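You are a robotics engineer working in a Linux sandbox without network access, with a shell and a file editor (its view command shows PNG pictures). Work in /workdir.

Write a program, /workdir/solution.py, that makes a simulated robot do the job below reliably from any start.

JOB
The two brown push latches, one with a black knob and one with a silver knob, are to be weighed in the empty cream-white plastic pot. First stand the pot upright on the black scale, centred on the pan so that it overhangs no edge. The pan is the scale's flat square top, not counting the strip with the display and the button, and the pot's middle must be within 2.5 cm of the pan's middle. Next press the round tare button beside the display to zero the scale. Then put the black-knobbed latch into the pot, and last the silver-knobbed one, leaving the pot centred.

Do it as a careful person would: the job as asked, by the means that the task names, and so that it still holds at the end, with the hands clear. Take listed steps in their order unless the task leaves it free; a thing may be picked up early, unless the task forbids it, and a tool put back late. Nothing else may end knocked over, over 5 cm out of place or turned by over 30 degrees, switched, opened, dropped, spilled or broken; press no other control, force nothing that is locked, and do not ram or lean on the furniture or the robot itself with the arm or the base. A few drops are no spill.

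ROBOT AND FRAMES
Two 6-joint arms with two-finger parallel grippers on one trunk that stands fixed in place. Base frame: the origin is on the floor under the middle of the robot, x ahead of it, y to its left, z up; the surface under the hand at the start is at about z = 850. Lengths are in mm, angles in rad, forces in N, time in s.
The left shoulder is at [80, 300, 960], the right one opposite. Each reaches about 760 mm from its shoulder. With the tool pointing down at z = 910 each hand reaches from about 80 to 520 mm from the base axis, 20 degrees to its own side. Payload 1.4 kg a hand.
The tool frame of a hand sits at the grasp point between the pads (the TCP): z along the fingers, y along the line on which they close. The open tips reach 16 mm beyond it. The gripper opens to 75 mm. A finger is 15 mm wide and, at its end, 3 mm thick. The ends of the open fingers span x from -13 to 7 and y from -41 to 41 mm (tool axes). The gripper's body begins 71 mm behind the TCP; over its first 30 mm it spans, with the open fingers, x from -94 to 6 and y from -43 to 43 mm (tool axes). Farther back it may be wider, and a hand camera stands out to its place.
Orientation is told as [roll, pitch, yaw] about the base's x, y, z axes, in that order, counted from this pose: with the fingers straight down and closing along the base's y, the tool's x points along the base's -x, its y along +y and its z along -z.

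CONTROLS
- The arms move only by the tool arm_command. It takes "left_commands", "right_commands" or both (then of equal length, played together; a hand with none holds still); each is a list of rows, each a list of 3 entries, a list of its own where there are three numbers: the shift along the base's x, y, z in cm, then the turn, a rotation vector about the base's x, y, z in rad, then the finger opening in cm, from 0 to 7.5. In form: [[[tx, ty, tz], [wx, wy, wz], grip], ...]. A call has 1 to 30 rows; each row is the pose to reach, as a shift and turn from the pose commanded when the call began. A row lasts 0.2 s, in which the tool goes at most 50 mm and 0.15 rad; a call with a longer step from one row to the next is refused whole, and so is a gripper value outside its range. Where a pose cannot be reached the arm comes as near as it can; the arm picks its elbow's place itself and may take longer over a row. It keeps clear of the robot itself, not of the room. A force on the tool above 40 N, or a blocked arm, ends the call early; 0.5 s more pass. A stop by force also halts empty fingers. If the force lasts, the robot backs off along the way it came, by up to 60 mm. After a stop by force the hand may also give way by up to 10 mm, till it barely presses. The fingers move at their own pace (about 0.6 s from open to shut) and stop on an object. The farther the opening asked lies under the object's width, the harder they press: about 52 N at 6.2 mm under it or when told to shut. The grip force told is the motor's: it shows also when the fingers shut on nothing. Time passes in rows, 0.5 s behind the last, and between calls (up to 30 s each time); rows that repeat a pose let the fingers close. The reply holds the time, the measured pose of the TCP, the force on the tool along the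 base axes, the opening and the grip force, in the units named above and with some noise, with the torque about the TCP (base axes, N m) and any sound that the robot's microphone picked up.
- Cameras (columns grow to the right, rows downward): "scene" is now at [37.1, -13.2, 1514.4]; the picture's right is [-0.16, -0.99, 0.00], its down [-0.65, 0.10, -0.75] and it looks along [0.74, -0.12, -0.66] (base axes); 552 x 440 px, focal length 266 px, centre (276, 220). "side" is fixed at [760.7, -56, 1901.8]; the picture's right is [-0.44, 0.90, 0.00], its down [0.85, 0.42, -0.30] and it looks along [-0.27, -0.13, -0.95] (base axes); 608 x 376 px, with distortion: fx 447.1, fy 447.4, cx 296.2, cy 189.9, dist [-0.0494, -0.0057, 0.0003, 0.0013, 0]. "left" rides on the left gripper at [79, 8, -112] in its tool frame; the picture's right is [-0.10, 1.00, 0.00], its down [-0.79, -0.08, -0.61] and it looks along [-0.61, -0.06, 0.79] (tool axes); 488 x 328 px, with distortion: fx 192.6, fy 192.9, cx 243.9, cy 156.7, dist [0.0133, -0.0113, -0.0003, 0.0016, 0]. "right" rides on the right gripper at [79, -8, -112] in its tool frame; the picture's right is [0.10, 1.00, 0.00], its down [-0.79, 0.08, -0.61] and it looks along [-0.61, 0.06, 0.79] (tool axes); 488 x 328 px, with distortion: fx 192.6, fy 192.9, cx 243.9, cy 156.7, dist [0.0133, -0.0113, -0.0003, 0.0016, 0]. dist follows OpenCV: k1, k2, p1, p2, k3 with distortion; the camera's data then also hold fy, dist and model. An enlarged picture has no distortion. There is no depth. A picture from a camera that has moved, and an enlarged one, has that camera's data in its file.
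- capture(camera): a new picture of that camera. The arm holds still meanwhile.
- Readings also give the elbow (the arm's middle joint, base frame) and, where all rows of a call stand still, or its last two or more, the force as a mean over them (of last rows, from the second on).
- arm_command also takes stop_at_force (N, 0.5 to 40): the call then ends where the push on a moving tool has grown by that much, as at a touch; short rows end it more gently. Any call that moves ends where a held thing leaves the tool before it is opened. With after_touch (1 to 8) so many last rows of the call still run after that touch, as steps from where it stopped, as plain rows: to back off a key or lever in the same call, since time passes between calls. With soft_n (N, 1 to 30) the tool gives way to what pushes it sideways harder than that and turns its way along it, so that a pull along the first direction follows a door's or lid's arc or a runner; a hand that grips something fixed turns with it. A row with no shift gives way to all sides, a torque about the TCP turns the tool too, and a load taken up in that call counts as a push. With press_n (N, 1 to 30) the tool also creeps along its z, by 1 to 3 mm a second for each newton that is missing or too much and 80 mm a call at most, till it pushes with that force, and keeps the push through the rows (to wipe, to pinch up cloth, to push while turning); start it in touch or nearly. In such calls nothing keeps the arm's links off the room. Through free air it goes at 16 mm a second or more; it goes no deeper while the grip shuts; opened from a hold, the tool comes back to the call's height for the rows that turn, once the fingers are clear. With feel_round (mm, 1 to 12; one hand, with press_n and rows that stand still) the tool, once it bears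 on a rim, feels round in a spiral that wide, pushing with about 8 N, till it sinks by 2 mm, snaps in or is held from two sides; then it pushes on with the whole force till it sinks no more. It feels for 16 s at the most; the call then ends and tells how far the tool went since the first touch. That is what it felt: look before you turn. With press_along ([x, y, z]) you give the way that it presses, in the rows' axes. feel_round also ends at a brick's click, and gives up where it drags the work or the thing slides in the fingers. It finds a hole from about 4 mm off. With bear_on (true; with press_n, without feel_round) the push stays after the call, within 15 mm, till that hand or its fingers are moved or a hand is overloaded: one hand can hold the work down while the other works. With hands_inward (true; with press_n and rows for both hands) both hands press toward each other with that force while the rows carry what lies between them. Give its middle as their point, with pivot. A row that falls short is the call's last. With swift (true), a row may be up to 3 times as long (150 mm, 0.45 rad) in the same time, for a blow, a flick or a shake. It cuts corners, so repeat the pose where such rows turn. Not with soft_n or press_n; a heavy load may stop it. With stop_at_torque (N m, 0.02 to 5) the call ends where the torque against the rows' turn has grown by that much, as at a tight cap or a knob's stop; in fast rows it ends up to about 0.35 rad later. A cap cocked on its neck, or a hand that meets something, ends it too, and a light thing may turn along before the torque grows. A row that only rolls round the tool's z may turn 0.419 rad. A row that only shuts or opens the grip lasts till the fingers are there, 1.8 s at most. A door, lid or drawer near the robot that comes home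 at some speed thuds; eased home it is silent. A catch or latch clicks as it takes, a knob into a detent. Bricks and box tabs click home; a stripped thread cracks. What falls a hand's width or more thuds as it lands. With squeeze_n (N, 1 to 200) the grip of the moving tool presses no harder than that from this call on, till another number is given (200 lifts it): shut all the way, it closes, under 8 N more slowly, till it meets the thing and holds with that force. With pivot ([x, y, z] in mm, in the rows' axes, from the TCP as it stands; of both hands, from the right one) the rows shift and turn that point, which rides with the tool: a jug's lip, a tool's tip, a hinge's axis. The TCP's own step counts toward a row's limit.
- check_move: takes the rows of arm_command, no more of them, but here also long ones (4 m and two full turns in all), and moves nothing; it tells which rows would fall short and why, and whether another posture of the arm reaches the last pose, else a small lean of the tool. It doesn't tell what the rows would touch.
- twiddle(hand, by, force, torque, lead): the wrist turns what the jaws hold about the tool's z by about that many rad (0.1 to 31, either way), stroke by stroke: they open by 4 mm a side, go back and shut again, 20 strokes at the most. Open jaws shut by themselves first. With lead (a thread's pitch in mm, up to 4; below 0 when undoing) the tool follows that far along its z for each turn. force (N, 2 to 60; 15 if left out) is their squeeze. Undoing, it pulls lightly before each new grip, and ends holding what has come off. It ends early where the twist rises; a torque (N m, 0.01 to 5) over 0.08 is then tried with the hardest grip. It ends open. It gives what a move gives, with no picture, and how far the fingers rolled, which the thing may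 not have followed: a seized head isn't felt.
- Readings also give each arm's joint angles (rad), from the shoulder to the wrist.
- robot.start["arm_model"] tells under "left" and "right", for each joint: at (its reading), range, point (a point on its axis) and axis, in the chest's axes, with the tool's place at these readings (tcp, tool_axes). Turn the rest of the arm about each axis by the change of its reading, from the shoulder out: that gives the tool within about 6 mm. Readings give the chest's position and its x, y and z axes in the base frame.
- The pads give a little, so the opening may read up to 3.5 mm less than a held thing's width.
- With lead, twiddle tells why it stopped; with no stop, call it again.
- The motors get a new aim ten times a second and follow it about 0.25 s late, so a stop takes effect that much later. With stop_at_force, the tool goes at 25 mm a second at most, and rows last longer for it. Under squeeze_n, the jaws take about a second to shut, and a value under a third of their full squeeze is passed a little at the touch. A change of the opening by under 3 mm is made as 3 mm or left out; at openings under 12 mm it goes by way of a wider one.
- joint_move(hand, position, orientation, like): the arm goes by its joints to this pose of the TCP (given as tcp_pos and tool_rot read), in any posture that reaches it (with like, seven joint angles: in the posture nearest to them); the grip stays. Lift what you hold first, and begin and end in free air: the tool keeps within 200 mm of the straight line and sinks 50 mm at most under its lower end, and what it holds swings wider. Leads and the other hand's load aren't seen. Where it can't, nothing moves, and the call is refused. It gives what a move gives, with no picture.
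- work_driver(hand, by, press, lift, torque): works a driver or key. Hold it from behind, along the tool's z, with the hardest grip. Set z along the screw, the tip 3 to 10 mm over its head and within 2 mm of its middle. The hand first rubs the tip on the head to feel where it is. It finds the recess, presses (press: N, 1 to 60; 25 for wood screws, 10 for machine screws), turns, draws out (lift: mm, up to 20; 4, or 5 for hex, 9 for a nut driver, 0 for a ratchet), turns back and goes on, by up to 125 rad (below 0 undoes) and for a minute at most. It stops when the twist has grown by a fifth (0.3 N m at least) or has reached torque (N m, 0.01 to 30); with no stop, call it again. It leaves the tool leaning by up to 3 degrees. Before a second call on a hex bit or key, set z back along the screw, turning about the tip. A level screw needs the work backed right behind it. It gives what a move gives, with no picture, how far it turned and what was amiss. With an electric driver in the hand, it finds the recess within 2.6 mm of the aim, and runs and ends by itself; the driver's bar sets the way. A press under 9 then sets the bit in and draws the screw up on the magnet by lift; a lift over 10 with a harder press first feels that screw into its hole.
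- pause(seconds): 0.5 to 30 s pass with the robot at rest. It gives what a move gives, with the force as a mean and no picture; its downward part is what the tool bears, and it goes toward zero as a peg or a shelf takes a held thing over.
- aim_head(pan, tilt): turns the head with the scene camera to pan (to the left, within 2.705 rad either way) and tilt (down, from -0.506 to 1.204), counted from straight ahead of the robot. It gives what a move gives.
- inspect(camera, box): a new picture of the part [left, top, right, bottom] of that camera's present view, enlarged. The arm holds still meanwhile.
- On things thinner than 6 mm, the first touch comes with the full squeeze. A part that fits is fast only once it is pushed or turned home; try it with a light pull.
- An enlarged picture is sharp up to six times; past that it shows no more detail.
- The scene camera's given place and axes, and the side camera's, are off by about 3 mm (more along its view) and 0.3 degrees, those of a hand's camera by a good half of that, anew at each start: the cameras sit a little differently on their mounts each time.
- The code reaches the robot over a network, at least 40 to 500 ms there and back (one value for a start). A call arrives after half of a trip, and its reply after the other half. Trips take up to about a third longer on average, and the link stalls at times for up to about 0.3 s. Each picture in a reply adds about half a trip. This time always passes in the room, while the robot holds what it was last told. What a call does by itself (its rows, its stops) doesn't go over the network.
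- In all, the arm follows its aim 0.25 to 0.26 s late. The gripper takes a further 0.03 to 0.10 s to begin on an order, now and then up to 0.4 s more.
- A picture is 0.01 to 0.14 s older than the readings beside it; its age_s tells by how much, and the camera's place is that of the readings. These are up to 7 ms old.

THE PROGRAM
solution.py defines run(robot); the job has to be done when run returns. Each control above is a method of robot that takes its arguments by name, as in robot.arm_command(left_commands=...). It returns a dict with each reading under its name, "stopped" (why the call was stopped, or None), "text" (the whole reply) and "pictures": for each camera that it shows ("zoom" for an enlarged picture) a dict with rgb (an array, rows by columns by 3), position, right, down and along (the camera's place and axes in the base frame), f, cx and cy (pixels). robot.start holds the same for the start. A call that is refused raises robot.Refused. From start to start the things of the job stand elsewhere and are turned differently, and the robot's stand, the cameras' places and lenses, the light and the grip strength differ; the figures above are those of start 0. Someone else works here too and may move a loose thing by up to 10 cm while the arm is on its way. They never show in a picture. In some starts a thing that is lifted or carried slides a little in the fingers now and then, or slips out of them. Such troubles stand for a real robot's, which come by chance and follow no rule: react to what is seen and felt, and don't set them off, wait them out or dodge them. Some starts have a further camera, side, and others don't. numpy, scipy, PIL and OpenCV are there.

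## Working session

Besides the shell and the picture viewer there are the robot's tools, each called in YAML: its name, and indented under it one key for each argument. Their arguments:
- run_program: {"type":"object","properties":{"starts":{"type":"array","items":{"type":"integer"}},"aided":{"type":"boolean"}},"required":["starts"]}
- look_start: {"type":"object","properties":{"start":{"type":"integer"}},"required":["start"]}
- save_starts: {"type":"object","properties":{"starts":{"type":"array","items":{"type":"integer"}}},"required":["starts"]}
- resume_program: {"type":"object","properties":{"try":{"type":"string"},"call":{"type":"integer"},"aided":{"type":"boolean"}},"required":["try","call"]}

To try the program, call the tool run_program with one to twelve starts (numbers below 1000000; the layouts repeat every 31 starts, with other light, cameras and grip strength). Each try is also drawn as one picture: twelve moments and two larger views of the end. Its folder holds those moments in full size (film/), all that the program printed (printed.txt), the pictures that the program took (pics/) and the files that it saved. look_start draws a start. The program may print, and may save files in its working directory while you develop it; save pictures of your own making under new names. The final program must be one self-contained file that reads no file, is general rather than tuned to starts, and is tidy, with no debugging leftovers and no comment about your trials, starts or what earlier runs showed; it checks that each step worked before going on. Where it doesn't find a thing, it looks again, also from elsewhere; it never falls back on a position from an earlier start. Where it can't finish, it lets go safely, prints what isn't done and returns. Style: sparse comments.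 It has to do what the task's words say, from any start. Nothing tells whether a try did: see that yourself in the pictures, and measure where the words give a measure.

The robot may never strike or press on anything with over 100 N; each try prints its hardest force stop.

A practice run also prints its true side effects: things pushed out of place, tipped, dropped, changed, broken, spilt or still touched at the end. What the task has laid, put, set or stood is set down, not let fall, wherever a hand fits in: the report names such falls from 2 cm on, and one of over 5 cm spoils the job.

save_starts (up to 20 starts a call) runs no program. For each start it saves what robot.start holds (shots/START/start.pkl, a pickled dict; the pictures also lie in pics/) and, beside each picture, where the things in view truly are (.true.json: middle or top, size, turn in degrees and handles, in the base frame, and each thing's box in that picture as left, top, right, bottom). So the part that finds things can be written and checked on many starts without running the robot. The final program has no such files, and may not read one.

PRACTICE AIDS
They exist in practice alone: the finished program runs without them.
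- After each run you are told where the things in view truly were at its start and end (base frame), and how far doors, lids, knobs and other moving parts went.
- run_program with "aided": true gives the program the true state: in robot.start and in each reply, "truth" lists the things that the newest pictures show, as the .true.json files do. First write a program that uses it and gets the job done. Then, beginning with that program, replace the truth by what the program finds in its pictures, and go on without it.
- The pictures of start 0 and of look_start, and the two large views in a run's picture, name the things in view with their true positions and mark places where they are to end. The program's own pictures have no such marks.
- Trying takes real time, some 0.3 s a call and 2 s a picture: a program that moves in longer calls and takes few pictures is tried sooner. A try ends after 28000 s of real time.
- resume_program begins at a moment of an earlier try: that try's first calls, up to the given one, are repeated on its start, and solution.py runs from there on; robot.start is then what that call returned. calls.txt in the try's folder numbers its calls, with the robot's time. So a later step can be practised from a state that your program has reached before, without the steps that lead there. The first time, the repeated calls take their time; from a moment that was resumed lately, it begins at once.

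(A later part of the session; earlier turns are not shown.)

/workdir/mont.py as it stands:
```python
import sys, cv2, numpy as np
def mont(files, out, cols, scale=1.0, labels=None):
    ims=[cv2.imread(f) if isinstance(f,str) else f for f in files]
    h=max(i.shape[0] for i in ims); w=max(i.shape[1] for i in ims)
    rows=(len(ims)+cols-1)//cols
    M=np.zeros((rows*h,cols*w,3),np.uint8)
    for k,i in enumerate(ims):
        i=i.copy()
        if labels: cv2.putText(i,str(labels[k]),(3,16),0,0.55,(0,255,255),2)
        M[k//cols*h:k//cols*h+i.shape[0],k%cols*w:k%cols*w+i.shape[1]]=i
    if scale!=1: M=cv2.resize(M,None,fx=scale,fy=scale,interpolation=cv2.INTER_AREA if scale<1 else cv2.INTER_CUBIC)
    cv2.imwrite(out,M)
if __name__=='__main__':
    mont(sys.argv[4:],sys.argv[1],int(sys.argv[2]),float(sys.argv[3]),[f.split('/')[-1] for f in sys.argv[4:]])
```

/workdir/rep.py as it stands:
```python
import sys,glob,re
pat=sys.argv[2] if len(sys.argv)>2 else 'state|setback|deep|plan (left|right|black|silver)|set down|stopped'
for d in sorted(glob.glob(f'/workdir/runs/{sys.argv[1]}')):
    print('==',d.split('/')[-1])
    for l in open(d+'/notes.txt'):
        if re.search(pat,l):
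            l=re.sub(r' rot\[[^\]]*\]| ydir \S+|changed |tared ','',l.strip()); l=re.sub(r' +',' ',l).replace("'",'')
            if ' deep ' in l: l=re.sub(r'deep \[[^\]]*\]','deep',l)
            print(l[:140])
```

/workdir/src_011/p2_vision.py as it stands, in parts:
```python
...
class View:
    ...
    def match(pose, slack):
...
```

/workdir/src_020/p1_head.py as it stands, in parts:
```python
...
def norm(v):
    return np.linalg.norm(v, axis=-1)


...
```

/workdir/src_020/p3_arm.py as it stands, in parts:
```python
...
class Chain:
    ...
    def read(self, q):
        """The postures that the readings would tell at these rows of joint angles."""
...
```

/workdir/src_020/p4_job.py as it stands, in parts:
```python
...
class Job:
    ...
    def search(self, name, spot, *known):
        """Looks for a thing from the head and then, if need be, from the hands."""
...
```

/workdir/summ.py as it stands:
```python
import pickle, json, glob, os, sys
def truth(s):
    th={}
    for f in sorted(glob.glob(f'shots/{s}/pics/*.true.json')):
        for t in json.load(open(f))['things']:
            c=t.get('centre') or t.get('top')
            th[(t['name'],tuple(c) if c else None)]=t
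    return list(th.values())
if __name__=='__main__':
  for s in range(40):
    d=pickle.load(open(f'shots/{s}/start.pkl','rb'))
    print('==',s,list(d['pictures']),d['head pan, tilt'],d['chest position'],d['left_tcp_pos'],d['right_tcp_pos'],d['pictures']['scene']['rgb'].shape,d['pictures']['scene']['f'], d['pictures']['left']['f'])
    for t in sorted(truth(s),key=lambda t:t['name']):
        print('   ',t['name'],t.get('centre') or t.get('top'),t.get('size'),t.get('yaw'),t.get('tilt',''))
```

run_program:
  starts: [128,151,137,138,141,142,143,145,150,155,162,175]

```text
start 128: the program ran to its end; ended at 363 s after 214 calls; force stops 0; side effects: none; picture: runs/020_start128/film.png
truly, at the start (base frame, mm): plastic pot middle [444.0, 200.0, 900.0], turned -68.0 degrees; parts scale pan top [547.0, 0.0, 868.0], turned -90.0 degrees; parts scale tare button middle [443.0, -55.0, 869.0], slid to -0.0 (shut 0.0, open 2.0); push latch middle [499.0, -170.0, 865.0], turned -175.0 degrees; push latch middle [547.0, -326.0, 865.0], turned 47.0 degrees; parts scale middle [529.0, 0.0, 859.0], turned -90.0 degrees; charging socket middle [699.0, -150.0, 875.0], turned 0.0 degrees
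truly, at the end (base frame, mm): plastic pot middle [555.0, -2.0, 918.0], turned -91.0 degrees; parts scale pan top [547.0, 0.0, 868.0], turned -90.0 degrees; parts scale tare button middle [443.0, -55.0, 869.0], slid to -0.0 (shut 0.0, open 2.0); push latch middle [552.0, 8.0, 887.0], turned -143.0 degrees; push latch middle [571.0, -21.0, 889.0], turned 32.0 degrees
truly, parts that move: parts scale tare button slides from 0 (shut) to 2 (open) mm: -0 at the start, -0 to 2 on the way, -0 at the end
Done: the pot is centred, the scale was zeroed and both latches are in.
calls 214 pics 101 cpu 38

start 151: the program ran to its end; ended at 455 s after 268 calls; force stops 0; side effects: usb was pushed out of place; picture: runs/020_start151/film.png
truly, at the start (base frame, mm): plastic pot middle [448.0, 317.0, 900.0], turned 134.0 degrees; parts scale pan top [588.0, 125.0, 868.0], turned -90.0 degrees; parts scale tare button middle [484.0, 70.0, 869.0], slid to -0.0 (shut 0.0, open 2.0); push latch middle [470.0, -19.0, 865.0], turned -44.0 degrees; push latch middle [603.0, -51.0, 865.0], turned -167.0 degrees; van curtain middle [580.0, 699.0, 851.0], its own corners [[417.0, 909.0, 851.0], [417.0, 505.0, 851.0], [735.0, 497.0, 851.0], [734.0, 899.0, 851.0]], 100% lying open; charging socket middle [740.0, -25.0, 875.0], turned 0.0 degrees
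truly, at the end (base frame, mm): plastic pot middle [593.0, 122.0, 918.0], turned 107.0 degrees; parts scale pan top [588.0, 125.0, 868.0], turned -90.0 degrees; parts scale tare button middle [484.0, 70.0, 869.0], slid to -0.0 (shut 0.0, open 2.0); push latch middle [606.0, 127.0, 887.0], turned -72.0 degrees; push latch middle [583.0, 105.0, 903.0], turned 156.0 degrees
truly, parts that move: parts scale tare button slides from 0 (shut) to 2 (open) mm: -0 at the start, -0 to 2 on the way, -0 at the end
Setback: the pot is not where it was expected
Setback: no hand reaches both the silver-knobbed latch and the pot
Setback: the silver-knobbed latch was not found
Done: the pot is centred, the scale was zeroed and both latches are in.
calls 268 pics 127 cpu 96

start 137: the program ran to its end; ended at 526 s after 298 calls; force stops 0; side effects: none; picture: runs/020_start137/film.png
truly, at the start (base frame, mm): plastic pot middle [523.0, 260.0, 900.0], turned 170.0 degrees; parts scale pan top [538.0, 62.0, 868.0], turned -90.0 degrees; parts scale tare button middle [434.0, 7.0, 869.0], slid to -0.0 (shut 0.0, open 2.0); push latch middle [470.0, -89.0, 865.0], turned 142.0 degrees; push latch middle [527.0, -179.0, 865.0], turned -112.0 degrees; parts scale middle [520.0, 62.0, 859.0], turned -90.0 degrees; charging socket middle [690.0, -88.0, 875.0], turned 0.0 degrees
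truly, at the end (base frame, mm): plastic pot middle [539.0, 59.0, 918.0], turned 147.0 degrees; parts scale pan top [538.0, 62.0, 868.0], turned -90.0 degrees; parts scale tare button middle [434.0, 7.0, 869.0], slid to -0.0 (shut 0.0, open 2.0); push latch middle [591.0, -167.0, 867.0], turned -80.0 degrees; push latch middle [627.0, -201.0, 865.0], turned -112.0 degrees; van curtain middle [530.0, 699.0, 851.0], its own corners [[367.0, 909.0, 851.0], [367.0, 505.0, 851.0], [685.0, 497.0, 851.0], [684.0, 899.0, 851.0]], 100% lying open
truly, parts that move: parts scale tare button slides from 0 (shut) to 2 (open) mm: -0 at the start, -0 to 2 on the way, -0 at the end
104 STOP stopped in row 6 (left hand): the held thing left the tool; the commanded pose is now the measured one
Setback: the left arm was stopped: stopped in row 6 (left hand): the held thing left the tool; the commanded pose is now the measured one
Setback: the pot is not where it was expected
174 STOP stopped in row 8 (left hand): the held thing left the tool; the commanded pose is now the measured one
Setback: the left arm was stopped: stopped in row 8 (left hand): the held thing left the tool; the commanded pose is now the measured one
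Setback: no hand reaches both the black-knobbed latch and the pot
Setback: no hand reaches both the black-knobbed latch and the pot
Setback: no hand reaches both the black-knobbed latch and the pot
Setback: no hand reaches both the black-knobbed latch and the pot
Setback: no hand reaches both the black-knobbed latch and the pot
Setback: no hand reaches both the black-knobbed latch and the pot
Setback: no hand reaches both the black-knobbed latch and the pot
Setback: no hand reaches both the black-knobbed latch and the pot
Setback: no hand reaches both the black-knobbed latch and the pot
Not done: putting in the black-knobbed latch, putting in the silver-knobbed latch
calls 298 pics 176 cpu 142

start 138: the program ran to its end; ended at 340 s after 247 calls; force stops 0; side effects: none; picture: runs/020_start138/film.png
truly, at the start (base frame, mm): plastic pot middle [557.0, 230.0, 900.0], turned 52.0 degrees; parts scale pan top [638.0, -98.0, 868.0], turned -90.0 degrees; push latch middle [569.0, -348.0, 865.0], turned -23.0 degrees; push latch middle [659.0, -386.0, 865.0], turned 150.0 degrees; parts scale middle [620.0, -98.0, 859.0], turned -90.0 degrees; charging socket middle [790.0, -248.0, 875.0], turned 0.0 degrees
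truly, at the end (base frame, mm): plastic pot middle [639.0, -101.0, 918.0], turned 24.0 degrees; parts scale pan top [638.0, -98.0, 868.0], turned -90.0 degrees; parts scale tare button middle [534.0, -153.0, 869.0], slid to -0.0 (shut 0.0, open 2.0); push latch middle [642.0, -103.0, 887.0], turned 54.0 degrees; push latch middle [646.0, -90.0, 914.0], turned -164.0 degrees
truly, parts that move: parts scale tare button slides from 0 (shut) to 2 (open) mm: -0 at the start, -0 to 2 on the way, -0 at the end
197 STOP stopped in row 4 (right hand): the held thing left the tool; the commanded pose is now the measured one
Setback: the right arm was stopped: stopped in row 4 (right hand): the held thing left the tool; the commanded pose is now the measured one
Done: the pot is centred, the scale was zeroed and both latches are in.
calls 247 pics 114 cpu 43

start 141: the program ran to its end; ended at 269 s after 176 calls; force stops 0; side effects: none; picture: runs/020_start141/film.png
truly, at the start (base frame, mm): plastic pot middle [457.0, 251.0, 900.0], turned 104.0 degrees; parts scale pan top [538.0, 11.0, 868.0], turned -90.0 degrees; parts scale tare button middle [434.0, -44.0, 869.0], slid to -0.0 (shut 0.0, open 2.0); push latch middle [411.0, -120.0, 865.0], turned -22.0 degrees; push latch middle [624.0, -270.0, 865.0], turned -136.0 degrees; parts scale middle [520.0, 11.0, 859.0], turned -90.0 degrees; charging socket middle [690.0, -139.0, 875.0], turned 0.0 degrees
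truly, at the end (base frame, mm): plastic pot middle [546.0, 12.0, 918.0], turned 70.0 degrees; parts scale pan top [538.0, 11.0, 868.0], turned -90.0 degrees; parts scale tare button middle [434.0, -44.0, 869.0], slid to -0.0 (shut 0.0, open 2.0); push latch middle [537.0, 7.0, 887.0], turned 27.0 degrees; push latch middle [557.0, 18.0, 910.0], turned -148.0 degrees; van curtain middle [530.0, 699.0, 851.0], its own corners [[367.0, 909.0, 851.0], [367.0, 505.0, 851.0], [685.0, 497.0, 851.0], [684.0, 899.0, 851.0]], 100% lying open
truly, parts that move: parts scale tare button slides from 0 (shut) to 2 (open) mm: -0 at the start, -0 to 2 on the way, -0 at the end
Setback: the pot is not where it was expected
Done: the pot is centred, the scale was zeroed and both latches are in.
calls 176 pics 85 cpu 33

start 142: the program ran to its end; ended at 223 s after 161 calls; force stops 0; side effects: none; picture: runs/020_start142/film.png
truly, at the start (base frame, mm): plastic pot middle [534.0, 235.0, 900.0], turned -152.0 degrees; parts scale pan top [633.0, 50.0, 868.0], turned -90.0 degrees; parts scale tare button middle [529.0, -5.0, 869.0], slid to -0.0 (shut 0.0, open 2.0); push latch middle [451.0, -133.0, 865.0], turned 13.0 degrees; push latch middle [662.0, -243.0, 865.0], turned 23.0 degrees; parts scale middle [615.0, 50.0, 859.0], turned -90.0 degrees; lining carpet piece middle [652.0, -632.0, 851.0], its own corners [[530.0, -507.0, 854.0], [525.0, -745.0, 851.0], [766.0, -752.0, 852.0], [771.0, -513.0, 851.0]], 100% lying open; charging socket middle [785.0, -100.0, 875.0], turned 0.0 degrees
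truly, at the end (base frame, mm): plastic pot middle [641.0, 50.0, 918.0], turned -167.0 degrees; parts scale pan top [633.0, 50.0, 868.0], turned -90.0 degrees; parts scale tare button middle [529.0, -5.0, 869.0], slid to -0.0 (shut 0.0, open 2.0); push latch middle [651.0, 43.0, 887.0], turned 46.0 degrees; push latch middle [626.0, 69.0, 889.0], turned 48.0 degrees
truly, parts that move: parts scale tare button slides from 0 (shut) to 2 (open) mm: -0 at the start, -0 to 2 on the way, -0 at the end
Done: the pot is centred, the scale was zeroed and both latches are in.
calls 161 pics 74 cpu 28

start 143: the program ran to its end; ended at 307 s after 174 calls; force stops 0; side effects: none; picture: runs/020_start143/film.png
truly, at the start (base frame, mm): plastic pot middle [555.0, 127.0, 900.0], turned 58.0 degrees; parts scale pan top [588.0, -166.0, 868.0], turned -90.0 degrees; parts scale tare button middle [484.0, -221.0, 869.0], slid to -0.0 (shut 0.0, open 2.0); push latch middle [416.0, -255.0, 865.0], turned -123.0 degrees; push latch middle [587.0, -395.0, 865.0], turned 20.0 degrees; parts scale middle [570.0, -166.0, 859.0], turned -90.0 degrees; charging socket middle [740.0, -316.0, 875.0], turned 0.0 degrees
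truly, at the end (base frame, mm): plastic pot middle [596.0, -165.0, 918.0], turned 37.0 degrees; parts scale pan top [588.0, -166.0, 868.0], turned -90.0 degrees; parts scale tare button middle [484.0, -221.0, 869.0], slid to -0.0 (shut 0.0, open 2.0); push latch middle [592.0, -160.0, 887.0], turned 156.0 degrees; push latch middle [605.0, -162.0, 917.0], turned 12.0 degrees
truly, parts that move: parts scale tare button slides from 0 (shut) to 2 (open) mm: -0 at the start, -0 to 2 on the way, -0 at the end
Setback: the latch is not where it was expected
Done: the pot is centred, the scale was zeroed and both latches are in.
calls 174 pics 84 cpu 32

start 145: the program ran to its end; ended at 286 s after 173 calls; force stops 0; side effects: none; picture: runs/020_start145/film.png
truly, at the start (base frame, mm): plastic pot middle [539.0, 88.0, 900.0], turned -172.0 degrees; parts scale pan top [588.0, -139.0, 868.0], turned -90.0 degrees; parts scale tare button middle [484.0, -194.0, 869.0], slid to -0.0 (shut 0.0, open 2.0); push latch middle [557.0, -303.0, 865.0], turned -173.0 degrees; push latch middle [576.0, -378.0, 865.0], turned 120.0 degrees; parts scale middle [570.0, -139.0, 859.0], turned -90.0 degrees; charging socket middle [740.0, -289.0, 875.0], turned 0.0 degrees
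truly, at the end (base frame, mm): plastic pot middle [587.0, -138.0, 918.0], turned 173.0 degrees; parts scale pan top [588.0, -139.0, 868.0], turned -90.0 degrees; parts scale tare button middle [484.0, -194.0, 869.0], slid to -0.0 (shut 0.0, open 2.0); push latch middle [592.0, -130.0, 887.0], turned -132.0 degrees; push latch middle [583.0, -154.0, 909.0], turned 179.0 degrees
truly, parts that move: parts scale tare button slides from 0 (shut) to 2 (open) mm: -0 at the start, -0 to 2 on the way, -0 at the end
Setback: the latch is not where it was expected
Done: the pot is centred, the scale was zeroed and both latches are in.
calls 173 pics 83 cpu 32

start 150: the program ran to its end; ended at 282 s after 182 calls; force stops 0; side effects: none; picture: runs/020_start150/film.png
truly, at the start (base frame, mm): plastic pot middle [510.0, 231.0, 900.0], turned 77.0 degrees; parts scale pan top [588.0, -95.0, 868.0], turned -90.0 degrees; parts scale tare button middle [484.0, -150.0, 869.0], slid to -0.0 (shut 0.0, open 2.0); push latch middle [470.0, -263.0, 865.0], turned 43.0 degrees; push latch middle [726.0, -345.0, 865.0], turned -116.0 degrees; parts scale middle [570.0, -95.0, 859.0], turned -90.0 degrees; charging socket middle [740.0, -245.0, 875.0], turned 0.0 degrees
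truly, at the end (base frame, mm): plastic pot middle [594.0, -86.0, 918.0], turned 49.0 degrees; parts scale pan top [588.0, -95.0, 868.0], turned -90.0 degrees; parts scale tare button middle [484.0, -150.0, 869.0], slid to -0.0 (shut 0.0, open 2.0); push latch middle [589.0, -95.0, 887.0], turned 48.0 degrees; push latch middle [611.0, -88.0, 911.0], turned -100.0 degrees
truly, parts that move: parts scale tare button slides from 0 (shut) to 2 (open) mm: -0 at the start, -0 to 2 on the way, -0 at the end
Setback: the pot is not where it was expected
Done: the pot is centred, the scale was zeroed and both latches are in.
calls 182 pics 86 cpu 35

start 155: the program ran to its end; ended at 242 s after 159 calls; force stops 0; side effects: none; picture: runs/020_start155/film.png
truly, at the start (base frame, mm): plastic pot middle [594.0, 83.0, 900.0], turned -139.0 degrees; parts scale pan top [538.0, -197.0, 868.0], turned -90.0 degrees; parts scale tare button middle [434.0, -252.0, 869.0], slid to -0.0 (shut 0.0, open 2.0); push latch middle [497.0, -425.0, 865.0], turned -30.0 degrees; push latch middle [670.0, -503.0, 865.0], turned 157.0 degrees; parts scale middle [520.0, -197.0, 859.0], turned -90.0 degrees; charging socket middle [690.0, -347.0, 875.0], turned 0.0 degrees; lining carpet piece middle [602.0, -682.0, 851.0], its own corners [[480.0, -557.0, 854.0], [475.0, -795.0, 851.0], [716.0, -802.0, 852.0], [721.0, -563.0, 851.0]], 100% lying open
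truly, at the end (base frame, mm): plastic pot middle [538.0, -197.0, 918.0], turned -170.0 degrees; parts scale pan top [538.0, -197.0, 868.0], turned -90.0 degrees; parts scale tare button middle [434.0, -252.0, 869.0], slid to -0.0 (shut 0.0, open 2.0); push latch middle [548.0, -194.0, 887.0], turned 15.0 degrees; push latch middle [540.0, -203.0, 917.0], turned 174.0 degrees; van curtain middle [530.0, 749.0, 851.0], its own corners [[367.0, 959.0, 851.0], [367.0, 555.0, 851.0], [685.0, 547.0, 851.0], [684.0, 949.0, 851.0]], 100% lying open
truly, parts that move: parts scale tare button slides from 0 (shut) to 2 (open) mm: -0 at the start, -0 to 2 on the way, -0 at the end
Done: the pot is centred, the scale was zeroed and both latches are in.
calls 159 pics 73 cpu 27

start 162: the program ran to its end; ended at 220 s after 167 calls; force stops 0; side effects: none; picture: runs/020_start162/film.png
truly, at the start (base frame, mm): plastic pot middle [474.0, 73.0, 900.0], turned 102.0 degrees; parts scale pan top [588.0, -251.0, 868.0], turned -90.0 degrees; parts scale tare button middle [484.0, -306.0, 869.0], slid to -0.0 (shut 0.0, open 2.0); push latch middle [464.0, -407.0, 865.0], turned -86.0 degrees; push latch middle [706.0, -548.0, 865.0], turned -25.0 degrees; parts scale middle [570.0, -251.0, 859.0], turned -90.0 degrees; charging socket middle [740.0, -401.0, 875.0], turned 0.0 degrees; van curtain middle [580.0, 649.0, 851.0], its own corners [[417.0, 859.0, 851.0], [417.0, 455.0, 851.0], [735.0, 447.0, 851.0], [734.0, 849.0, 851.0]], 100% lying open
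truly, at the end (base frame, mm): plastic pot middle [589.0, -254.0, 918.0], turned 62.0 degrees; parts scale pan top [588.0, -251.0, 868.0], turned -90.0 degrees; parts scale tare button middle [484.0, -306.0, 869.0], slid to -0.0 (shut 0.0, open 2.0); push latch middle [599.0, -260.0, 887.0], turned -119.0 degrees; push latch middle [571.0, -251.0, 904.0], turned -14.0 degrees; van curtain middle [580.0, 649.0, 851.0], its own corners [[417.0, 859.0, 851.0], [417.0, 455.0, 851.0], [735.0, 447.0, 851.0], [734.0, 849.0, 851.0]], 100% lying open
truly, parts that move: parts scale tare button slides from 0 (shut) to 2 (open) mm: -0 at the start, -0 to 2 on the way, -0 at the end
Done: the pot is centred, the scale was zeroed and both latches are in.
calls 167 pics 73 cpu 28

start 175: the program ran to its end; ended at 320 s after 221 calls; force stops 0; side effects: none; picture: runs/020_start175/film.png
truly, at the start (base frame, mm): plastic pot middle [472.0, 284.0, 900.0], turned -87.0 degrees; parts scale pan top [588.0, 8.0, 868.0], turned -90.0 degrees; parts scale tare button middle [484.0, -47.0, 869.0], slid to -0.0 (shut 0.0, open 2.0); push latch middle [418.0, -175.0, 865.0], turned -51.0 degrees; push latch middle [736.0, -229.0, 865.0], turned 151.0 degrees; parts scale middle [570.0, 8.0, 859.0], turned -90.0 degrees; charging socket middle [740.0, -142.0, 875.0], turned 0.0 degrees; van curtain middle [580.0, 599.0, 851.0], its own corners [[417.0, 809.0, 851.0], [417.0, 405.0, 851.0], [735.0, 397.0, 851.0], [734.0, 799.0, 851.0]], 100% lying open
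truly, at the end (base frame, mm): plastic pot middle [594.0, 7.0, 918.0], turned -127.0 degrees; parts scale pan top [588.0, 8.0, 868.0], turned -90.0 degrees; parts scale tare button middle [484.0, -47.0, 869.0], slid to -0.0 (shut 0.0, open 2.0); push latch middle [580.0, 11.0, 887.0], turned -105.0 degrees; push latch middle [605.0, -9.0, 903.0], turned -154.0 degrees; van curtain middle [580.0, 599.0, 851.0], its own corners [[417.0, 809.0, 851.0], [417.0, 405.0, 851.0], [735.0, 397.0, 851.0], [734.0, 799.0, 851.0]], 100% lying open
truly, parts that move: parts scale tare button slides from 0 (shut) to 2 (open) mm: -0 at the start, -0 to 2 on the way, -0 at the end
Done: the pot is centred, the scale was zeroed and both latches are in.
calls 221 pics 102 cpu 54
```

```bash
cd /workdir && for s in 151 137; do python rep.py "020_start$s" 'state|setback|deep|^[0-9]+ latch \[|plan (left|right|black|silver)|at grip' | head -60; done
```

```text
== 020_start151
18 latch [608.9 -50.5 857.5] 0.81 1.17
19 latch [475.7 -18.9 857.5] 0.81 0.03
19 state inf [-140.2 191.9] None False [black, silver]
19 pot plan left [444.3 271. 945.1] pitch 35 head -6
25 setback the pot is not where it was expected
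36 latch [609. -50.4 857.5] 0.80 1.17
37 latch [475.7 -18.9 857.5] 0.80 0.05
37 state inf [-116. 243.6] False False [black, silver]
37 pot plan left [458.1 412.8 944.3] pitch 45 head 18
47 at grip [1.4 0.3 1.1]
73 latch [609. -50.5 857.5] 0.78 1.17
74 latch [475.7 -18.9 857.5] 0.80 0.03
74 state 6.04 [ 4.4 -4.1] True False [black, silver]
74 tare plan left [486.7 73.2 887.4] pitch 30 head -28
100 latch [609. -50.5 857.5] 0.79 1.17
101 latch [475.7 -18.9 857.5] 0.80 0.01
101 state 5.98 [ 4.3 -4.1] True True [black, silver]
101 latch plan black left [461.5 -13.5 882.7] pitch 53 head 1 25.00
113 at grip [0.5 0.7 0.5]
130 deep [0.9 0.5 0. ] lowest 41.89 tilt 20.51 mid 60.07
142 latch [609. -50.5 857.5] 0.78 1.17
142 state 5.86 [ 4.8 -3.4] True True [silver]
142 latch plan silver left [608.8 -46.2 882.7] pitch 53 head -17 25.00
154 at grip [-1.4 -0.3 -0.4]
171 deep [ 0.2 -0.8 -1. ] lowest 46.49 tilt 7.13 mid 57.89
183 latch [452.7 146.6 890.8] pitch 55 head -179 0.27 0.23
184 latch [452.8 103.5 890.8] pitch 55 head -180 0.28 0.21
186 latch [502.4 39.7 875.5] 0.26 0.02
186 latch [762.3 -16.4 857.5] 0.51 0.37
187 state 5.78 [ 4.5 -3.6] False True [silver]
187 setback no hand reaches both the silver-knobbed latch and the pot
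196 latch [452.7 149.5 890.8] pitch 55 head -179 0.26 0.21
197 latch [452.8 99.5 890.8] pitch 54 head -180 0.28 0.20
199 latch [503.3 39.1 875.5] 0.29 -0.02
199 latch [766.4 -14.1 857.5] 0.49 0.47
199 latch [480.6 155. 875.5] 0.28 -0.28
199 latch [530.1 250. 857.5] 0.12 0.04
201 latch [478.5 162.4 875.5] 0.28 -0.07
201 latch [520.6 48.2 875.5] 0.29 -0.24
201 latch [745.5 -24.5 873. ] pitch 30 head -158 0.47 -0.16
201 latch [591.1 216.2 872.8] pitch 35 head -73 0.25 -0.94
201 latch [513.6 224.7 875.7] pitch 20 head 89 0.23 nan
203 latch [774.6 16. 857.5] 0.38 0.67
203 latch [ 622.2 -617.6 857.5] 0.12 0.13
206 latch [480. 83.4 875.5] 0.19 0.08
208 latch [497.9 65. 875.5] 0.23 0.19
210 latch [541.1 205.3 875.5] 0.19 -0.05
210 latch [632.3 194.9 890.8] pitch 82 head -2 0.32 0.97
210 latch [701.9 139.3 873. ] pitch 37 head -111 0.26 -0.61
211 setback the silver-knobbed latch was not found
220 latch [469.5 170.8 875.5] 0.17 0.37
221 latch [472.5 73.4 875.5] 0.21 -0.07
223 latch [502.5 39.9 875.5] 0.26 0.00
223 latch [743.2 -25.8 873. ] pitch 32 head -155 0.53 -0.02
224 state 5.84 [ 4.5 -3.7] False True [silver]
224 latch plan silver right [719.5 -37.4 884.6] pitch 56 head 26 32.80
237 at grip [-1.4 0.8 -2.5]
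254 deep [0.8 1.5 1.2] lowest 72.34 tilt 169.59 mid 100.69
268 state 5.80 [ 4.4 -3.8] True True []
== 020_start137
18 latch [463.3 -86. 857.5] 0.79 -0.23
19 latch [ 520.4 -176.3 857.5] 0.76 1.08
19 state inf [-14. 199.1] None False [black, silver]
19 pot plan left [508.5 312.9 945.1] pitch 35 head 4
31 at grip [-0.3 -1. 0.2]
58 latch [463.3 -86. 857.5] 0.78 -0.22
59 latch [ 520.4 -176.3 857.5] 0.75 1.08
59 state 4.38 [ 2.4 -3.7] True False [black, silver]
59 tare plan right [424.1 9.3 887.4] pitch 30 head 40
87 latch [463.3 -86. 857.5] 0.77 -0.23
88 latch [ 520.4 -176.2 857.5] 0.75 1.08
88 state 4.36 [ 2.4 -3.7] True True [black, silver]
88 latch plan black left [463. -85.7 882.7] pitch 53 head -39 25.00
100 at grip [ 4.1 -0.1 1.1]
104 setback the left arm was stopped: stopped in row 6 (left hand): the held thing left the tool; the commanded pose is now the measured one
118 latch [483.4 -78.9 857.5] 0.79 -0.22
119 latch [ 520.4 -176.3 857.5] 0.77 1.08
119 state 4.36 [ 2.4 -3.6] False True [black, silver]
119 latch plan black left [481.6 -80.2 883.5] pitch 56 head -33 25.00
131 at grip [ 1.9 -1.6 0.6]
137 setback the pot is not where it was expected
158 latch [482.9 -81.2 857.5] 0.81 -0.20
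159 latch [ 520.4 -176.3 857.5] 0.76 1.08
159 state 4.37 [ 2.4 -3.7] False True [black, silver]
159 latch plan black left [481. -82.4 883.5] pitch 56 head -33 25.00
170 at grip [ 0.7 -0.2 0.3]
174 setback the left arm was stopped: stopped in row 8 (left hand): the held thing left the tool; the commanded pose is now the measured one
187 latch [ 591. -162.3 867. ] 0.62 -0.39
188 latch [432.7 -4.4 875.5] 0.21 0.08
189 latch [391.8 81.2 890.8] pitch 57 head -179 0.28 0.54
189 state 4.35 [ 2.4 -3.6] False True [black, silver]
189 setback no hand reaches both the black-knobbed latch and the pot
198 latch [ 620.7 -198.1 857.5] 0.50 0.97
199 latch [409. 29.4 875.5] 0.27 0.89
200 latch [391.7 81.2 890.8] pitch 57 head -179 0.28 0.54
202 latch [638.2 65.3 857.5] 0.21 0.35
202 latch [573.9 -18.7 875.5] 0.27 0.06
206 latch [ 578.4 -521.1 873. ] pitch 31 head -132 0.20 0.05
206 latch [ 620.5 -197.6 857.5] 0.57 0.73
206 latch [ 590.6 -161.9 867. ] 0.63 -0.27
207 state 4.36 [ 2.4 -3.6] False True [black, silver]
207 setback no hand reaches both the black-knobbed latch and the pot
216 latch [ 591. -162.3 867. ] 0.63 -0.39
217 latch [409. 29.4 875.5] 0.26 0.88
218 latch [410.8 101.1 875.5] 0.16 1.19
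218 state 4.36 [ 2.4 -3.6] False True [black, silver]
218 setback no hand reaches both the black-knobbed latch and the pot
227 latch [ 591. -162.2 867. ] 0.63 -0.38
228 latch [408.9 29.3 875.5] 0.27 0.89
229 latch [391.7 81.6 890.8] pitch 57 head -179 0.28 0.54
229 state 4.37 [ 2.4 -3.7] False True [black, silver]
229 setback no hand reaches both the black-knobbed latch and the pot
238 latch [ 620.7 -198. 857.5] 0.50 0.97
239 latch [409. 29.3 875.5] 0.27 0.89
240 latch [391.8 80.6 890.8] pitch 57 head -179 0.28 0.54
242 latch [631. 61.1 873. ] pitch 40 head 166 0.27 -0.43
242 latch [574.9 -18.5 875.5] 0.28 0.03
246 latch [ 565.5 -506.4 857.5] 0.15 0.00
246 latch [ 620.7 -197. 857.5] 0.57 0.73
```

```bash
cd /workdir && cat > slips.py <<'E'
import glob,re,sys,numpy as np
rows=[]
for f in sorted(glob.glob('runs/0[12]*/notes.txt')):
    r=f.split('/')[1]
    if r[:3] in('014','015','016') or r[:3]<sys.argv[1]: continue
    cur=None
    for l in open(f):
        m=re.match(r'(\d+) latch plan (\w+) (\w+) \[([^\]]*)\] pitch (\d+).* ([\d.]+)$',l.strip())
        if m: cur=dict(run=r[:3]+':'+r[9:],k=int(m.group(1)),pitch=int(m.group(5)),w=float(m.group(6)),out=None,grip=None,arm=m.group(3),held=[]); rows.append(cur); continue
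        if cur is None or cur['out']: continue
        m=re.match(r'(\d+) at grip (.*)',l)
        if m: cur['grip']=int(m.group(1)); cur['at']=m.group(2)
        m=re.match(r'(\d+) held latch .*\[([^\]]*)\]$',l.strip())
        if m: cur['held'].append(np.array(m.group(2).split(),float))
        m=re.match(r'(\d+) setback (.*)',l)
        if m and cur['grip']: cur['out']='%s@+%d'%('slip' if 'left the tool' in l or 'slipped' in l else m.group(2)[:28],int(m.group(1))-cur['grip'])
        elif m: cur['out']='early'
        if ' deep ' in l: cur['out']='ok'
for w in sorted({r['w'] for r in rows}):
    for lo,hi in((0,30),(31,45),(46,70)):
        s=[r for r in rows if r['w']==w and lo<=r['pitch']<=hi and r['grip']]
        if s: print(w,lo,hi,len(s),[(r['run'],r['pitch'],r['out']) for r in s if r['out']!='ok'])
E
python slips.py 012; grep -h " display " runs/0{12,13,17,18,19,20}_*/notes.txt | awk '{print $NF}' | grep -v None | sort -n | uniq -c | awk '{printf "%s×%s ",$2,$1}'; echo; sed -n '/^159 latch plan/,/^174 setback/p' runs/020_start137/notes.txt | cut -c1-170; grep display runs/020_start151/notes.txt
```

```text
25.0 0 30 5 []
25.0 31 45 7 []
25.0 46 70 41 [('017:85', 56, 'slip@+2'), ('020:137', 53, 'slip@+4'), ('020:137', 56, 'the pot is not where it was @+6'), ('020:137', 56, 'slip@+4'), ('020:138', 56, 'slip@+5')]
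32.8 0 30 63 [('018:126', 5, 'slip@+3'), ('018:133', 5, 'slip@+2')]
32.8 31 45 10 []
32.8 46 70 5 []
34.0 0 30 15 [('012:64', 5, 'slip@+5')]
34.0 31 45 3 [('012:68', 42, 'slip@+4')]
34.0 46 70 1 []
0.01×5 0.02×16 0.03×14 0.04×12 0.05×6 0.06×2 0.07×2 0.09×1 0.10×4 0.11×1 0.13×1 0.16×1 0.38×1 0.49×1 0.54×1 0.59×1 0.62×1 0.69×1 0.72×2 0.73×1 0.74×2 0.75×1 0.76×1 0.77×1 0.79×1 0.81×1 0.82×2 0.83×9 0.84×2 0.85×8 0.86×9 0.87×11 0.88×8 0.89×6 0.90×25 0.91×38 0.92×44 0.93×43 0.94×23 0.95×16 0.96×12 0.97×8 0.98×8 
159 latch plan black left [481.  -82.4 883.5] pitch 56 head -33 ydir 57/-0 25.00
   160 t275 l n27 d[ 179.7 -572.7  -10.7] g54 -> [387.0, -11.0, 1072.3] op 54.1 gf 0 F[-6.  6. -7.] 
161 fix [ 385.6    4.9 1061.6] pitch 21 head -42 ydir 48/-0 [-1.3  0.4  0.3] [ 0.3 -0.   0.1] sd [1.7 1.9 1.4]
   162 t280 l n16 d[ 91.  -82.8 -95.9] g54 -> [470.4, -86.5, 959.4] op 54.1 gf 0 F[ 2. -1.  1.] 
163 fix [470.9 -73.3 936. ] pitch 52 head -33 ydir 57/0 [0.7 1.  0.1] [-0.   0.   0.2] sd [0.4 0.6 0.4]
163 watch latch [483.6 -81.8 857.3] rot[  0.   0. 132.] 0.79 [ 0.78 -0.62 -0.19 -0.    0.    0.01]
   164 t283 l n5 d[ 10.1  -8.8 -36.9] g54 -> [479.2, -94.6, 937.0] op 54.1 gf 0 F[0. 0. 2.] 
165 fix [480.5 -81.8 912.9] pitch 56 head -33 ydir 58/-0 [0.9 1.  0.7] [-0. -0.  0.] sd [0.3 0.6 0.3]
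165 watch latch [483.4 -81.5 857.5] rot[  0.   0. 132.] 0.82 [-0.26  0.26  0.17 -0.    0.   -0.  ]
   166 t285 l n4 d[ -0.5  -2.4 -16. ] g54 -> [480.2, -98.5, 922.8] op 54.1 gf 0 F[-0.  0.  2.] 
   167 t287 l n3 d[  0.8   4.5 -10.7] g54 -> [480.6, -95.7, 911.4] op 54.1 gf 0 F[-0. -1.  2.] 
   168 t288 l n2 d[-1.6 -1.5 -4.2] g54 -> [479.4, -96.7, 906.6] op 54.1 gf 0 F[0. 0. 1.] 
169 fix [480.8 -83.4 882.1] pitch 56 head -34 ydir 57/-1 [-0.7 -0.5  1. ] [ 0.  -0.2 -0.1] sd [0.4 1.1 0.5]
169 watch latch [484.  -80.6 857.4] rot[  0.   0. 131.] 0.78 [ 0.61  0.97 -0.08 -0.    0.   -0.02]
   170 t290 l n2 d[4.5 4.8 0. ] g54 -> [481.4, -94.1, 905.4] op 54.1 gf 0 F[ 0. -1.  2.] 
170 at grip [ 0.7 -0.2  0.3]
   171 t293 l n3 d[0. 0. 0.] g0 -> [482.1, -93.1, 905.6] op 24.1 gf 34 F[-1. -1.  2.] 
   172 t295 l n5 d[ 1.9 -2.2 42.7] g0 -> [481.5, -91.4, 926.4] op 24.1 gf 34 F[-0. -0. -3.] 
173 fix [482.8 -78.2 902.7] pitch 55 head -33 ydir 56/0 [-1.5 -1.5 -1. ] [-0.   0.1 -0.2] sd [0.3 0.7 0.3]
173 held latch [482.1 -74.9 878.4] rot[  3.  -2. 132.] 0.89 [ 0.63  2.22 -2.18 -0.01  0.04  0.  ]
173 plan cost 4.57
173 release plan [13.2 -6.6 69.6] pitch 35 head -27 ydir 63/0
   174 t300 l n9 d[ -4.    1.5 119.9] g0 -> [481.5, -92.6, 1037.9] op 0.0 gf 44 F[-3.  5. -3.] stopped in row 8 (left hand): the held thing left the tool; the commanded p
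174 setback the left arm was stopped: stopped in row 8 (left hand): the held thing left the tool; the commanded pose is now the measured one
17 display arr None
35 display arr 0.05
72 display arr 0.97
99 display arr 0.97
141 display arr 0.97
182 display arr 0.38
195 display arr 0.04
219 display arr 0.16
268 display arr 0.92
```

```bash
cd /workdir/runs && ls 020_start137/d1[0-8]* | tr '\n' ' ' | sed 's/020_start137\///g'; python ../mont.py /workdir/v/a.png 4 0.8 $(ls 020_start137/d09*_watch_latch.jpg | tail -1) 020_start137/d13[3-7]_held_latch.jpg 020_start137/d137_watch_pot.jpg 020_start137/d187_latch.jpg 020_start151/d14[01]_display.jpg 020_start151/d182_display.jpg 020_start151/d223_latch.jpg
```

```text
d103_held_latch.jpg d115_scale.jpg d116_pot.jpg d117_display.jpg d118_latch.jpg d119_latch.jpg d123_watch_latch.jpg d125_watch_latch.jpg d130_watch_latch.jpg d134_held_latch.jpg d137_held_latch.jpg d137_watch_pot.jpg d155_scale.jpg d156_pot.jpg d157_display.jpg d158_latch.jpg d159_latch.jpg d163_watch_latch.jpg d165_watch_latch.jpg d169_watch_latch.jpg d173_held_latch.jpg d184_scale.jpg d185_pot.jpg d186_display.jpg d187_latch.jpg d188_latch.jpg d189_latch.jpg 
```

View /workdir/v/a.png

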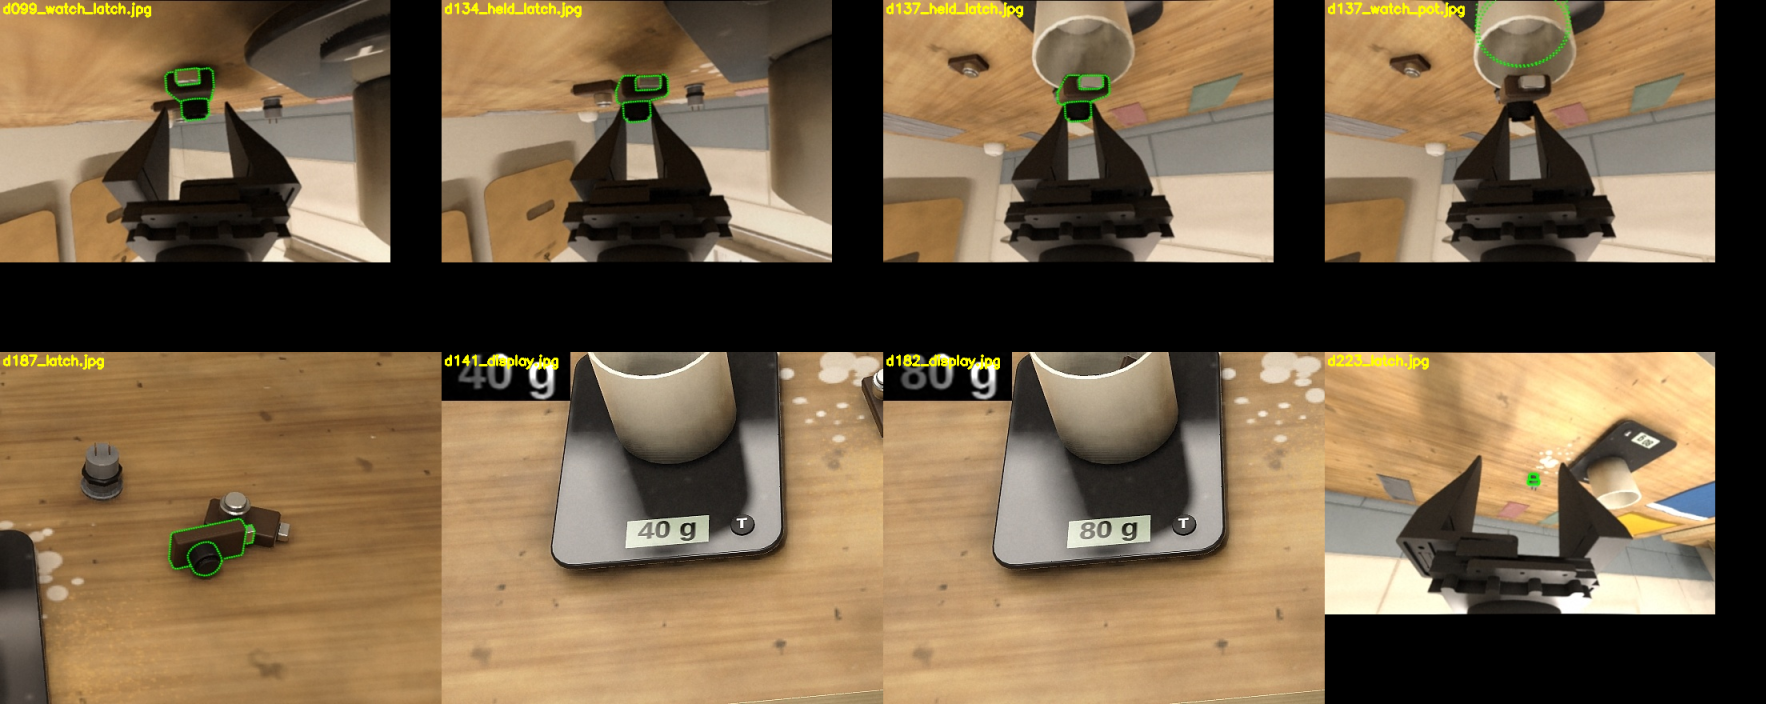

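```bash
cd /workdir && sed -n '/^131 at grip/,/^137 setback/p' runs/020_start137/notes.txt | cut -c1-170; python - <<'E'
import glob,re,numpy as np
for f in sorted(glob.glob('runs/0[12]*/notes.txt')):
    r=f.split('/')[1]
    if r[:3] in('014','015','016'): continue
    L=open(f).read().split('\n')
    for i,l in enumerate(L):
        if 'setback' in l and ('left the tool' in l or 'slipped' in l):
            plan=[x for x in L[:i] if ' plan ' in x and 'cost' not in x and 'release' not in x][-1]
            if 'latch' not in plan: continue
            mv=[x for x in L[:i] if x.startswith('   ')][-1]
            fix=[x for x in L[:i] if ' fix ' in x][-1]
            nxt=[x for x in L[i:] if re.match(r'\d+ latch plan',x)][:1]
            lat=[x for x in L[i:i+25] if re.match(r'\d+ latch \[',x) and float(x.split()[-2])>.5][:2]
            print(r, re.sub(r' ydir \S+','',plan)[4:],'|',re.search(r'd(\[[^\]]*\]) g0 -> (\[[^\]]*\])',mv).groups()); print('      ->',[re.sub(r' +',' ',x) for x in lat])
E
python - <<'E'
import sys; sys.path.insert(0,'/workdir')
from dev import *
import re
out=[]
for f in sorted(glob.glob('/workdir/runs/0[12]*/notes.txt')):
    r=f.split('/')[3]
    if r[:3] in('010','014','015','016'): continue
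    for l in open(f):
        m=re.match(r'(\d+) watch pot .* ([\d.]+) \[([^\]]*)\]',l)
        if m: out.append((norm(np.array(m.group(3).split(),float)[:3]),float(m.group(2)),r[:3]+':'+r[9:],m.group(1)))
print(len(out),[(round(a),b,c,d) for a,b,c,d in sorted(out,reverse=True) if b>.45][:10])
E
```

```text
131 at grip [ 1.9 -1.6  0.6]
   132 t220 l n3 d[0. 0. 0.] g0 -> [480.7, -92.3, 905.6] op 24.1 gf 34 F[ 2. -4.  1.] 
   133 t222 l n4 d[ 0.9 -1.2 29.2] g0 -> [478.8, -89.9, 928.6] op 24.1 gf 34 F[-0. -0. -3.] 
134 fix [479.3 -77.7 904.9] pitch 55 head -33 ydir 57/-0 [-0.4 -0.7 -1.4] [ 0.   0.  -0.1] sd [0.3 0.7 0.3]
134 held latch [479.  -73.9 881.5] rot[  3.  -1. 133.] 0.90 [ 0.97  0.3  -3.46 -0.02  0.04 -0.  ]
134 plan cost 4.74
134 release plan [13.2 -6.6 69.6] pitch 35 head -27 ydir 63/0
   135 t226 l n7 d[-2.5  1.1 80. ] g0 -> [479.8, -90.0, 1006.4] op 24.1 gf 33 F[-0. -0. -2.] 
   136 t230 l n16 d[ 67.2 132.9  35.7] g0 -> [545.4, 41.9, 1070.1] op 24.1 gf 34 F[-12.   5.  -7.] 
137 fix [ 542.8   52.7 1052.4] pitch 37 head -27 ydir 63/-0 none
137 held latch [ 540.9   56.8 1029.5] rot[ 24.  -3. 135.] 0.86 [-3.2  -0.2   5.16  0.03 -0.05  0.03]
137 watch pot [551.7  57.4 860.2] rot[ 0. -0. -0.] 0.14 [18.41 -5.66 -7.78 -0.   -0.    0.  ]
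137 setback the pot is not where it was expected
010_start7 atch plan black right [ 466.7 -392.4  869.5] pitch 15 head -86 34.00 | ('[112.7 117.7 132.3]', '[513.5, -360.8, 989.6]')
      -> ['123 latch [ 584.7 -402.7 873. ] pitch 29 head -14 ydir 76/0 0.66 nan', '124 latch [ 713. -555.8 857.3] rot[ 0. -0. -25.] 0.55 0.16']
011_start41 latch plan silver right [ 600.  -273.8  870. ] pitch 25 head -39 34.00 | ('[-0.8  0.5 16.6]', '[601.1, -271.1, 894.2]')
      -> ['153 latch [254.2 -74.3 873. ] pitch 29 head -102 ydir -12/0 0.54 nan', '168 latch [ 588.2 -264.6 857.3] rot[ -0. 0. -37.] 0.62 0.21']
011_start42 latch plan silver right [ 671.5 -407.4  883.7] pitch 42 head -1 25.00 | ('[-104.7  292.1   42.2]', '[669.4, -359.3, 1005.5]')
      -> ['156 latch [ 645.1 -376.1 857.3] rot[ 0. 0. -125.] 0.61 0.15']
011_start55 latch plan silver right [ 659.8 -433.3  883. ] pitch 48 head -5 25.00 | ('[ 2.5 -1.2 43.2]', '[656.0, -438.4, 910.4]')
      -> ['149 latch [ 669.1 -432.6 857.3] rot[ -0. -0. 165.] 0.53 0.22']
011_start55 latch plan silver right [ 668.8 -434.7  883. ] pitch 48 head 0 25.00 | ('[ 0.9 -0.6 29.1]', '[661.8, -442.3, 909.4]')
      -> ['188 latch [ 670.3 -437.9 857.3] rot[ 0. 0. -180.] 0.55 0.23']
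012_start64 atch plan black right [ 452.7 -391.2  869. ] pitch 5 head -172 34.00 | ('[-5.1 -1.1 75.5]', '[459.7, -381.7, 936.4]')
      -> ['116 latch [ 668.8 -516.4 857.3] rot[ 0. 0. 124.] 0.67 0.97', '117 latch [ 433. -392.2 857.3] rot[0. 0. 6.] 0.78 -0.22']
012_start68 latch plan silver right [ 672.2 -448.7  869.1] pitch 42 head -8 34.00 | ('[-10.8 378.9 166.5]', '[696.2, -379.0, 917.5]')
      -> ['173 latch [ 666.7 -410.2 857.3] rot[ -0. -0. 177.] 0.75 0.86']
017_start85 latch plan silver right [ 684.7 -391.1  883.5] pitch 56 head -8 25.00 | ('[ 2.7 -0.5 43.8]', '[685.1, -393.5, 917.9]')
      -> ['180 latch [ 691.9 -393.8 857.5] rot[ 0. -0. -9.] 0.73 1.09']
018_start126 atch plan black right [ 454.7 -381.6  869. ] pitch 5 head -172 32.80 | ('[-1.1 -3.9  6.5]', '[464.2, -381.9, 889.9]')
      -> ['114 latch [ 671.6 -506.4 857.5] rot[ 0. 0. 123.] 0.67 1.04', '115 latch [ 439. -382.2 857.5] rot[-0. 0. 7.] 0.82 -0.13']
018_start133 latch plan silver right [ 526.9 -247.2  869. ] pitch 5 head 72 32.80 | ('[ 5.5  1.1 39.3]', '[527.3, -242.2, 899.7]')
      -> ['150 latch [ 520.2 -263.3 857.5] rot[-0. -0. 72.] 0.69 1.10']
020_start137 atch plan black left [463.  -85.7 882.7] pitch 53 head -39 25.00 | ('[ -3.5   2.  119.3]', '[462.5, -97.3, 1001.5]')
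      -> ['118 latch [483.4 -78.9 857.5] rot[ 0. 0. 132.] 0.79 -0.22', '119 latch [ 520.4 -176.3 857.5] rot[ 0. -0. -112.] 0.77 1.08']
020_start137 latch plan black left [481.  -82.4 883.5] pitch 56 head -33 25.00 | ('[ -4.    1.5 119.9]', '[481.5, -92.6, 1037.9]')
      -> ['187 latch [ 591. -162.3 867. ] rot[ 73. -60. -63.] 0.62 -0.39']
020_start138 latch plan silver right [ 660.3 -392.2  883.5] pitch 56 head -30 25.00 | ('[-2.9 -0.2 78.7]', '[666.5, -384.9, 960.3]')
      -> ['211 latch [ 698. -373.2 857.5] rot[ -0. -0. 168.] 0.71 0.96']
768 [(19, 0.47, '018:153', '26'), (17, 0.95, '013:80', '84'), (14, 0.65, '017:90', '31'), (14, 0.54, '018:153', '28'), (13, 0.98, '018:127', '66'), (12, 0.97, '017:90', '27'), (12, 0.75, '012:92', '149'), (11, 0.94, '020:138', '62'), (11, 0.8, '012:70', '64'), (11, 0.56, '017:123', '147')]
```

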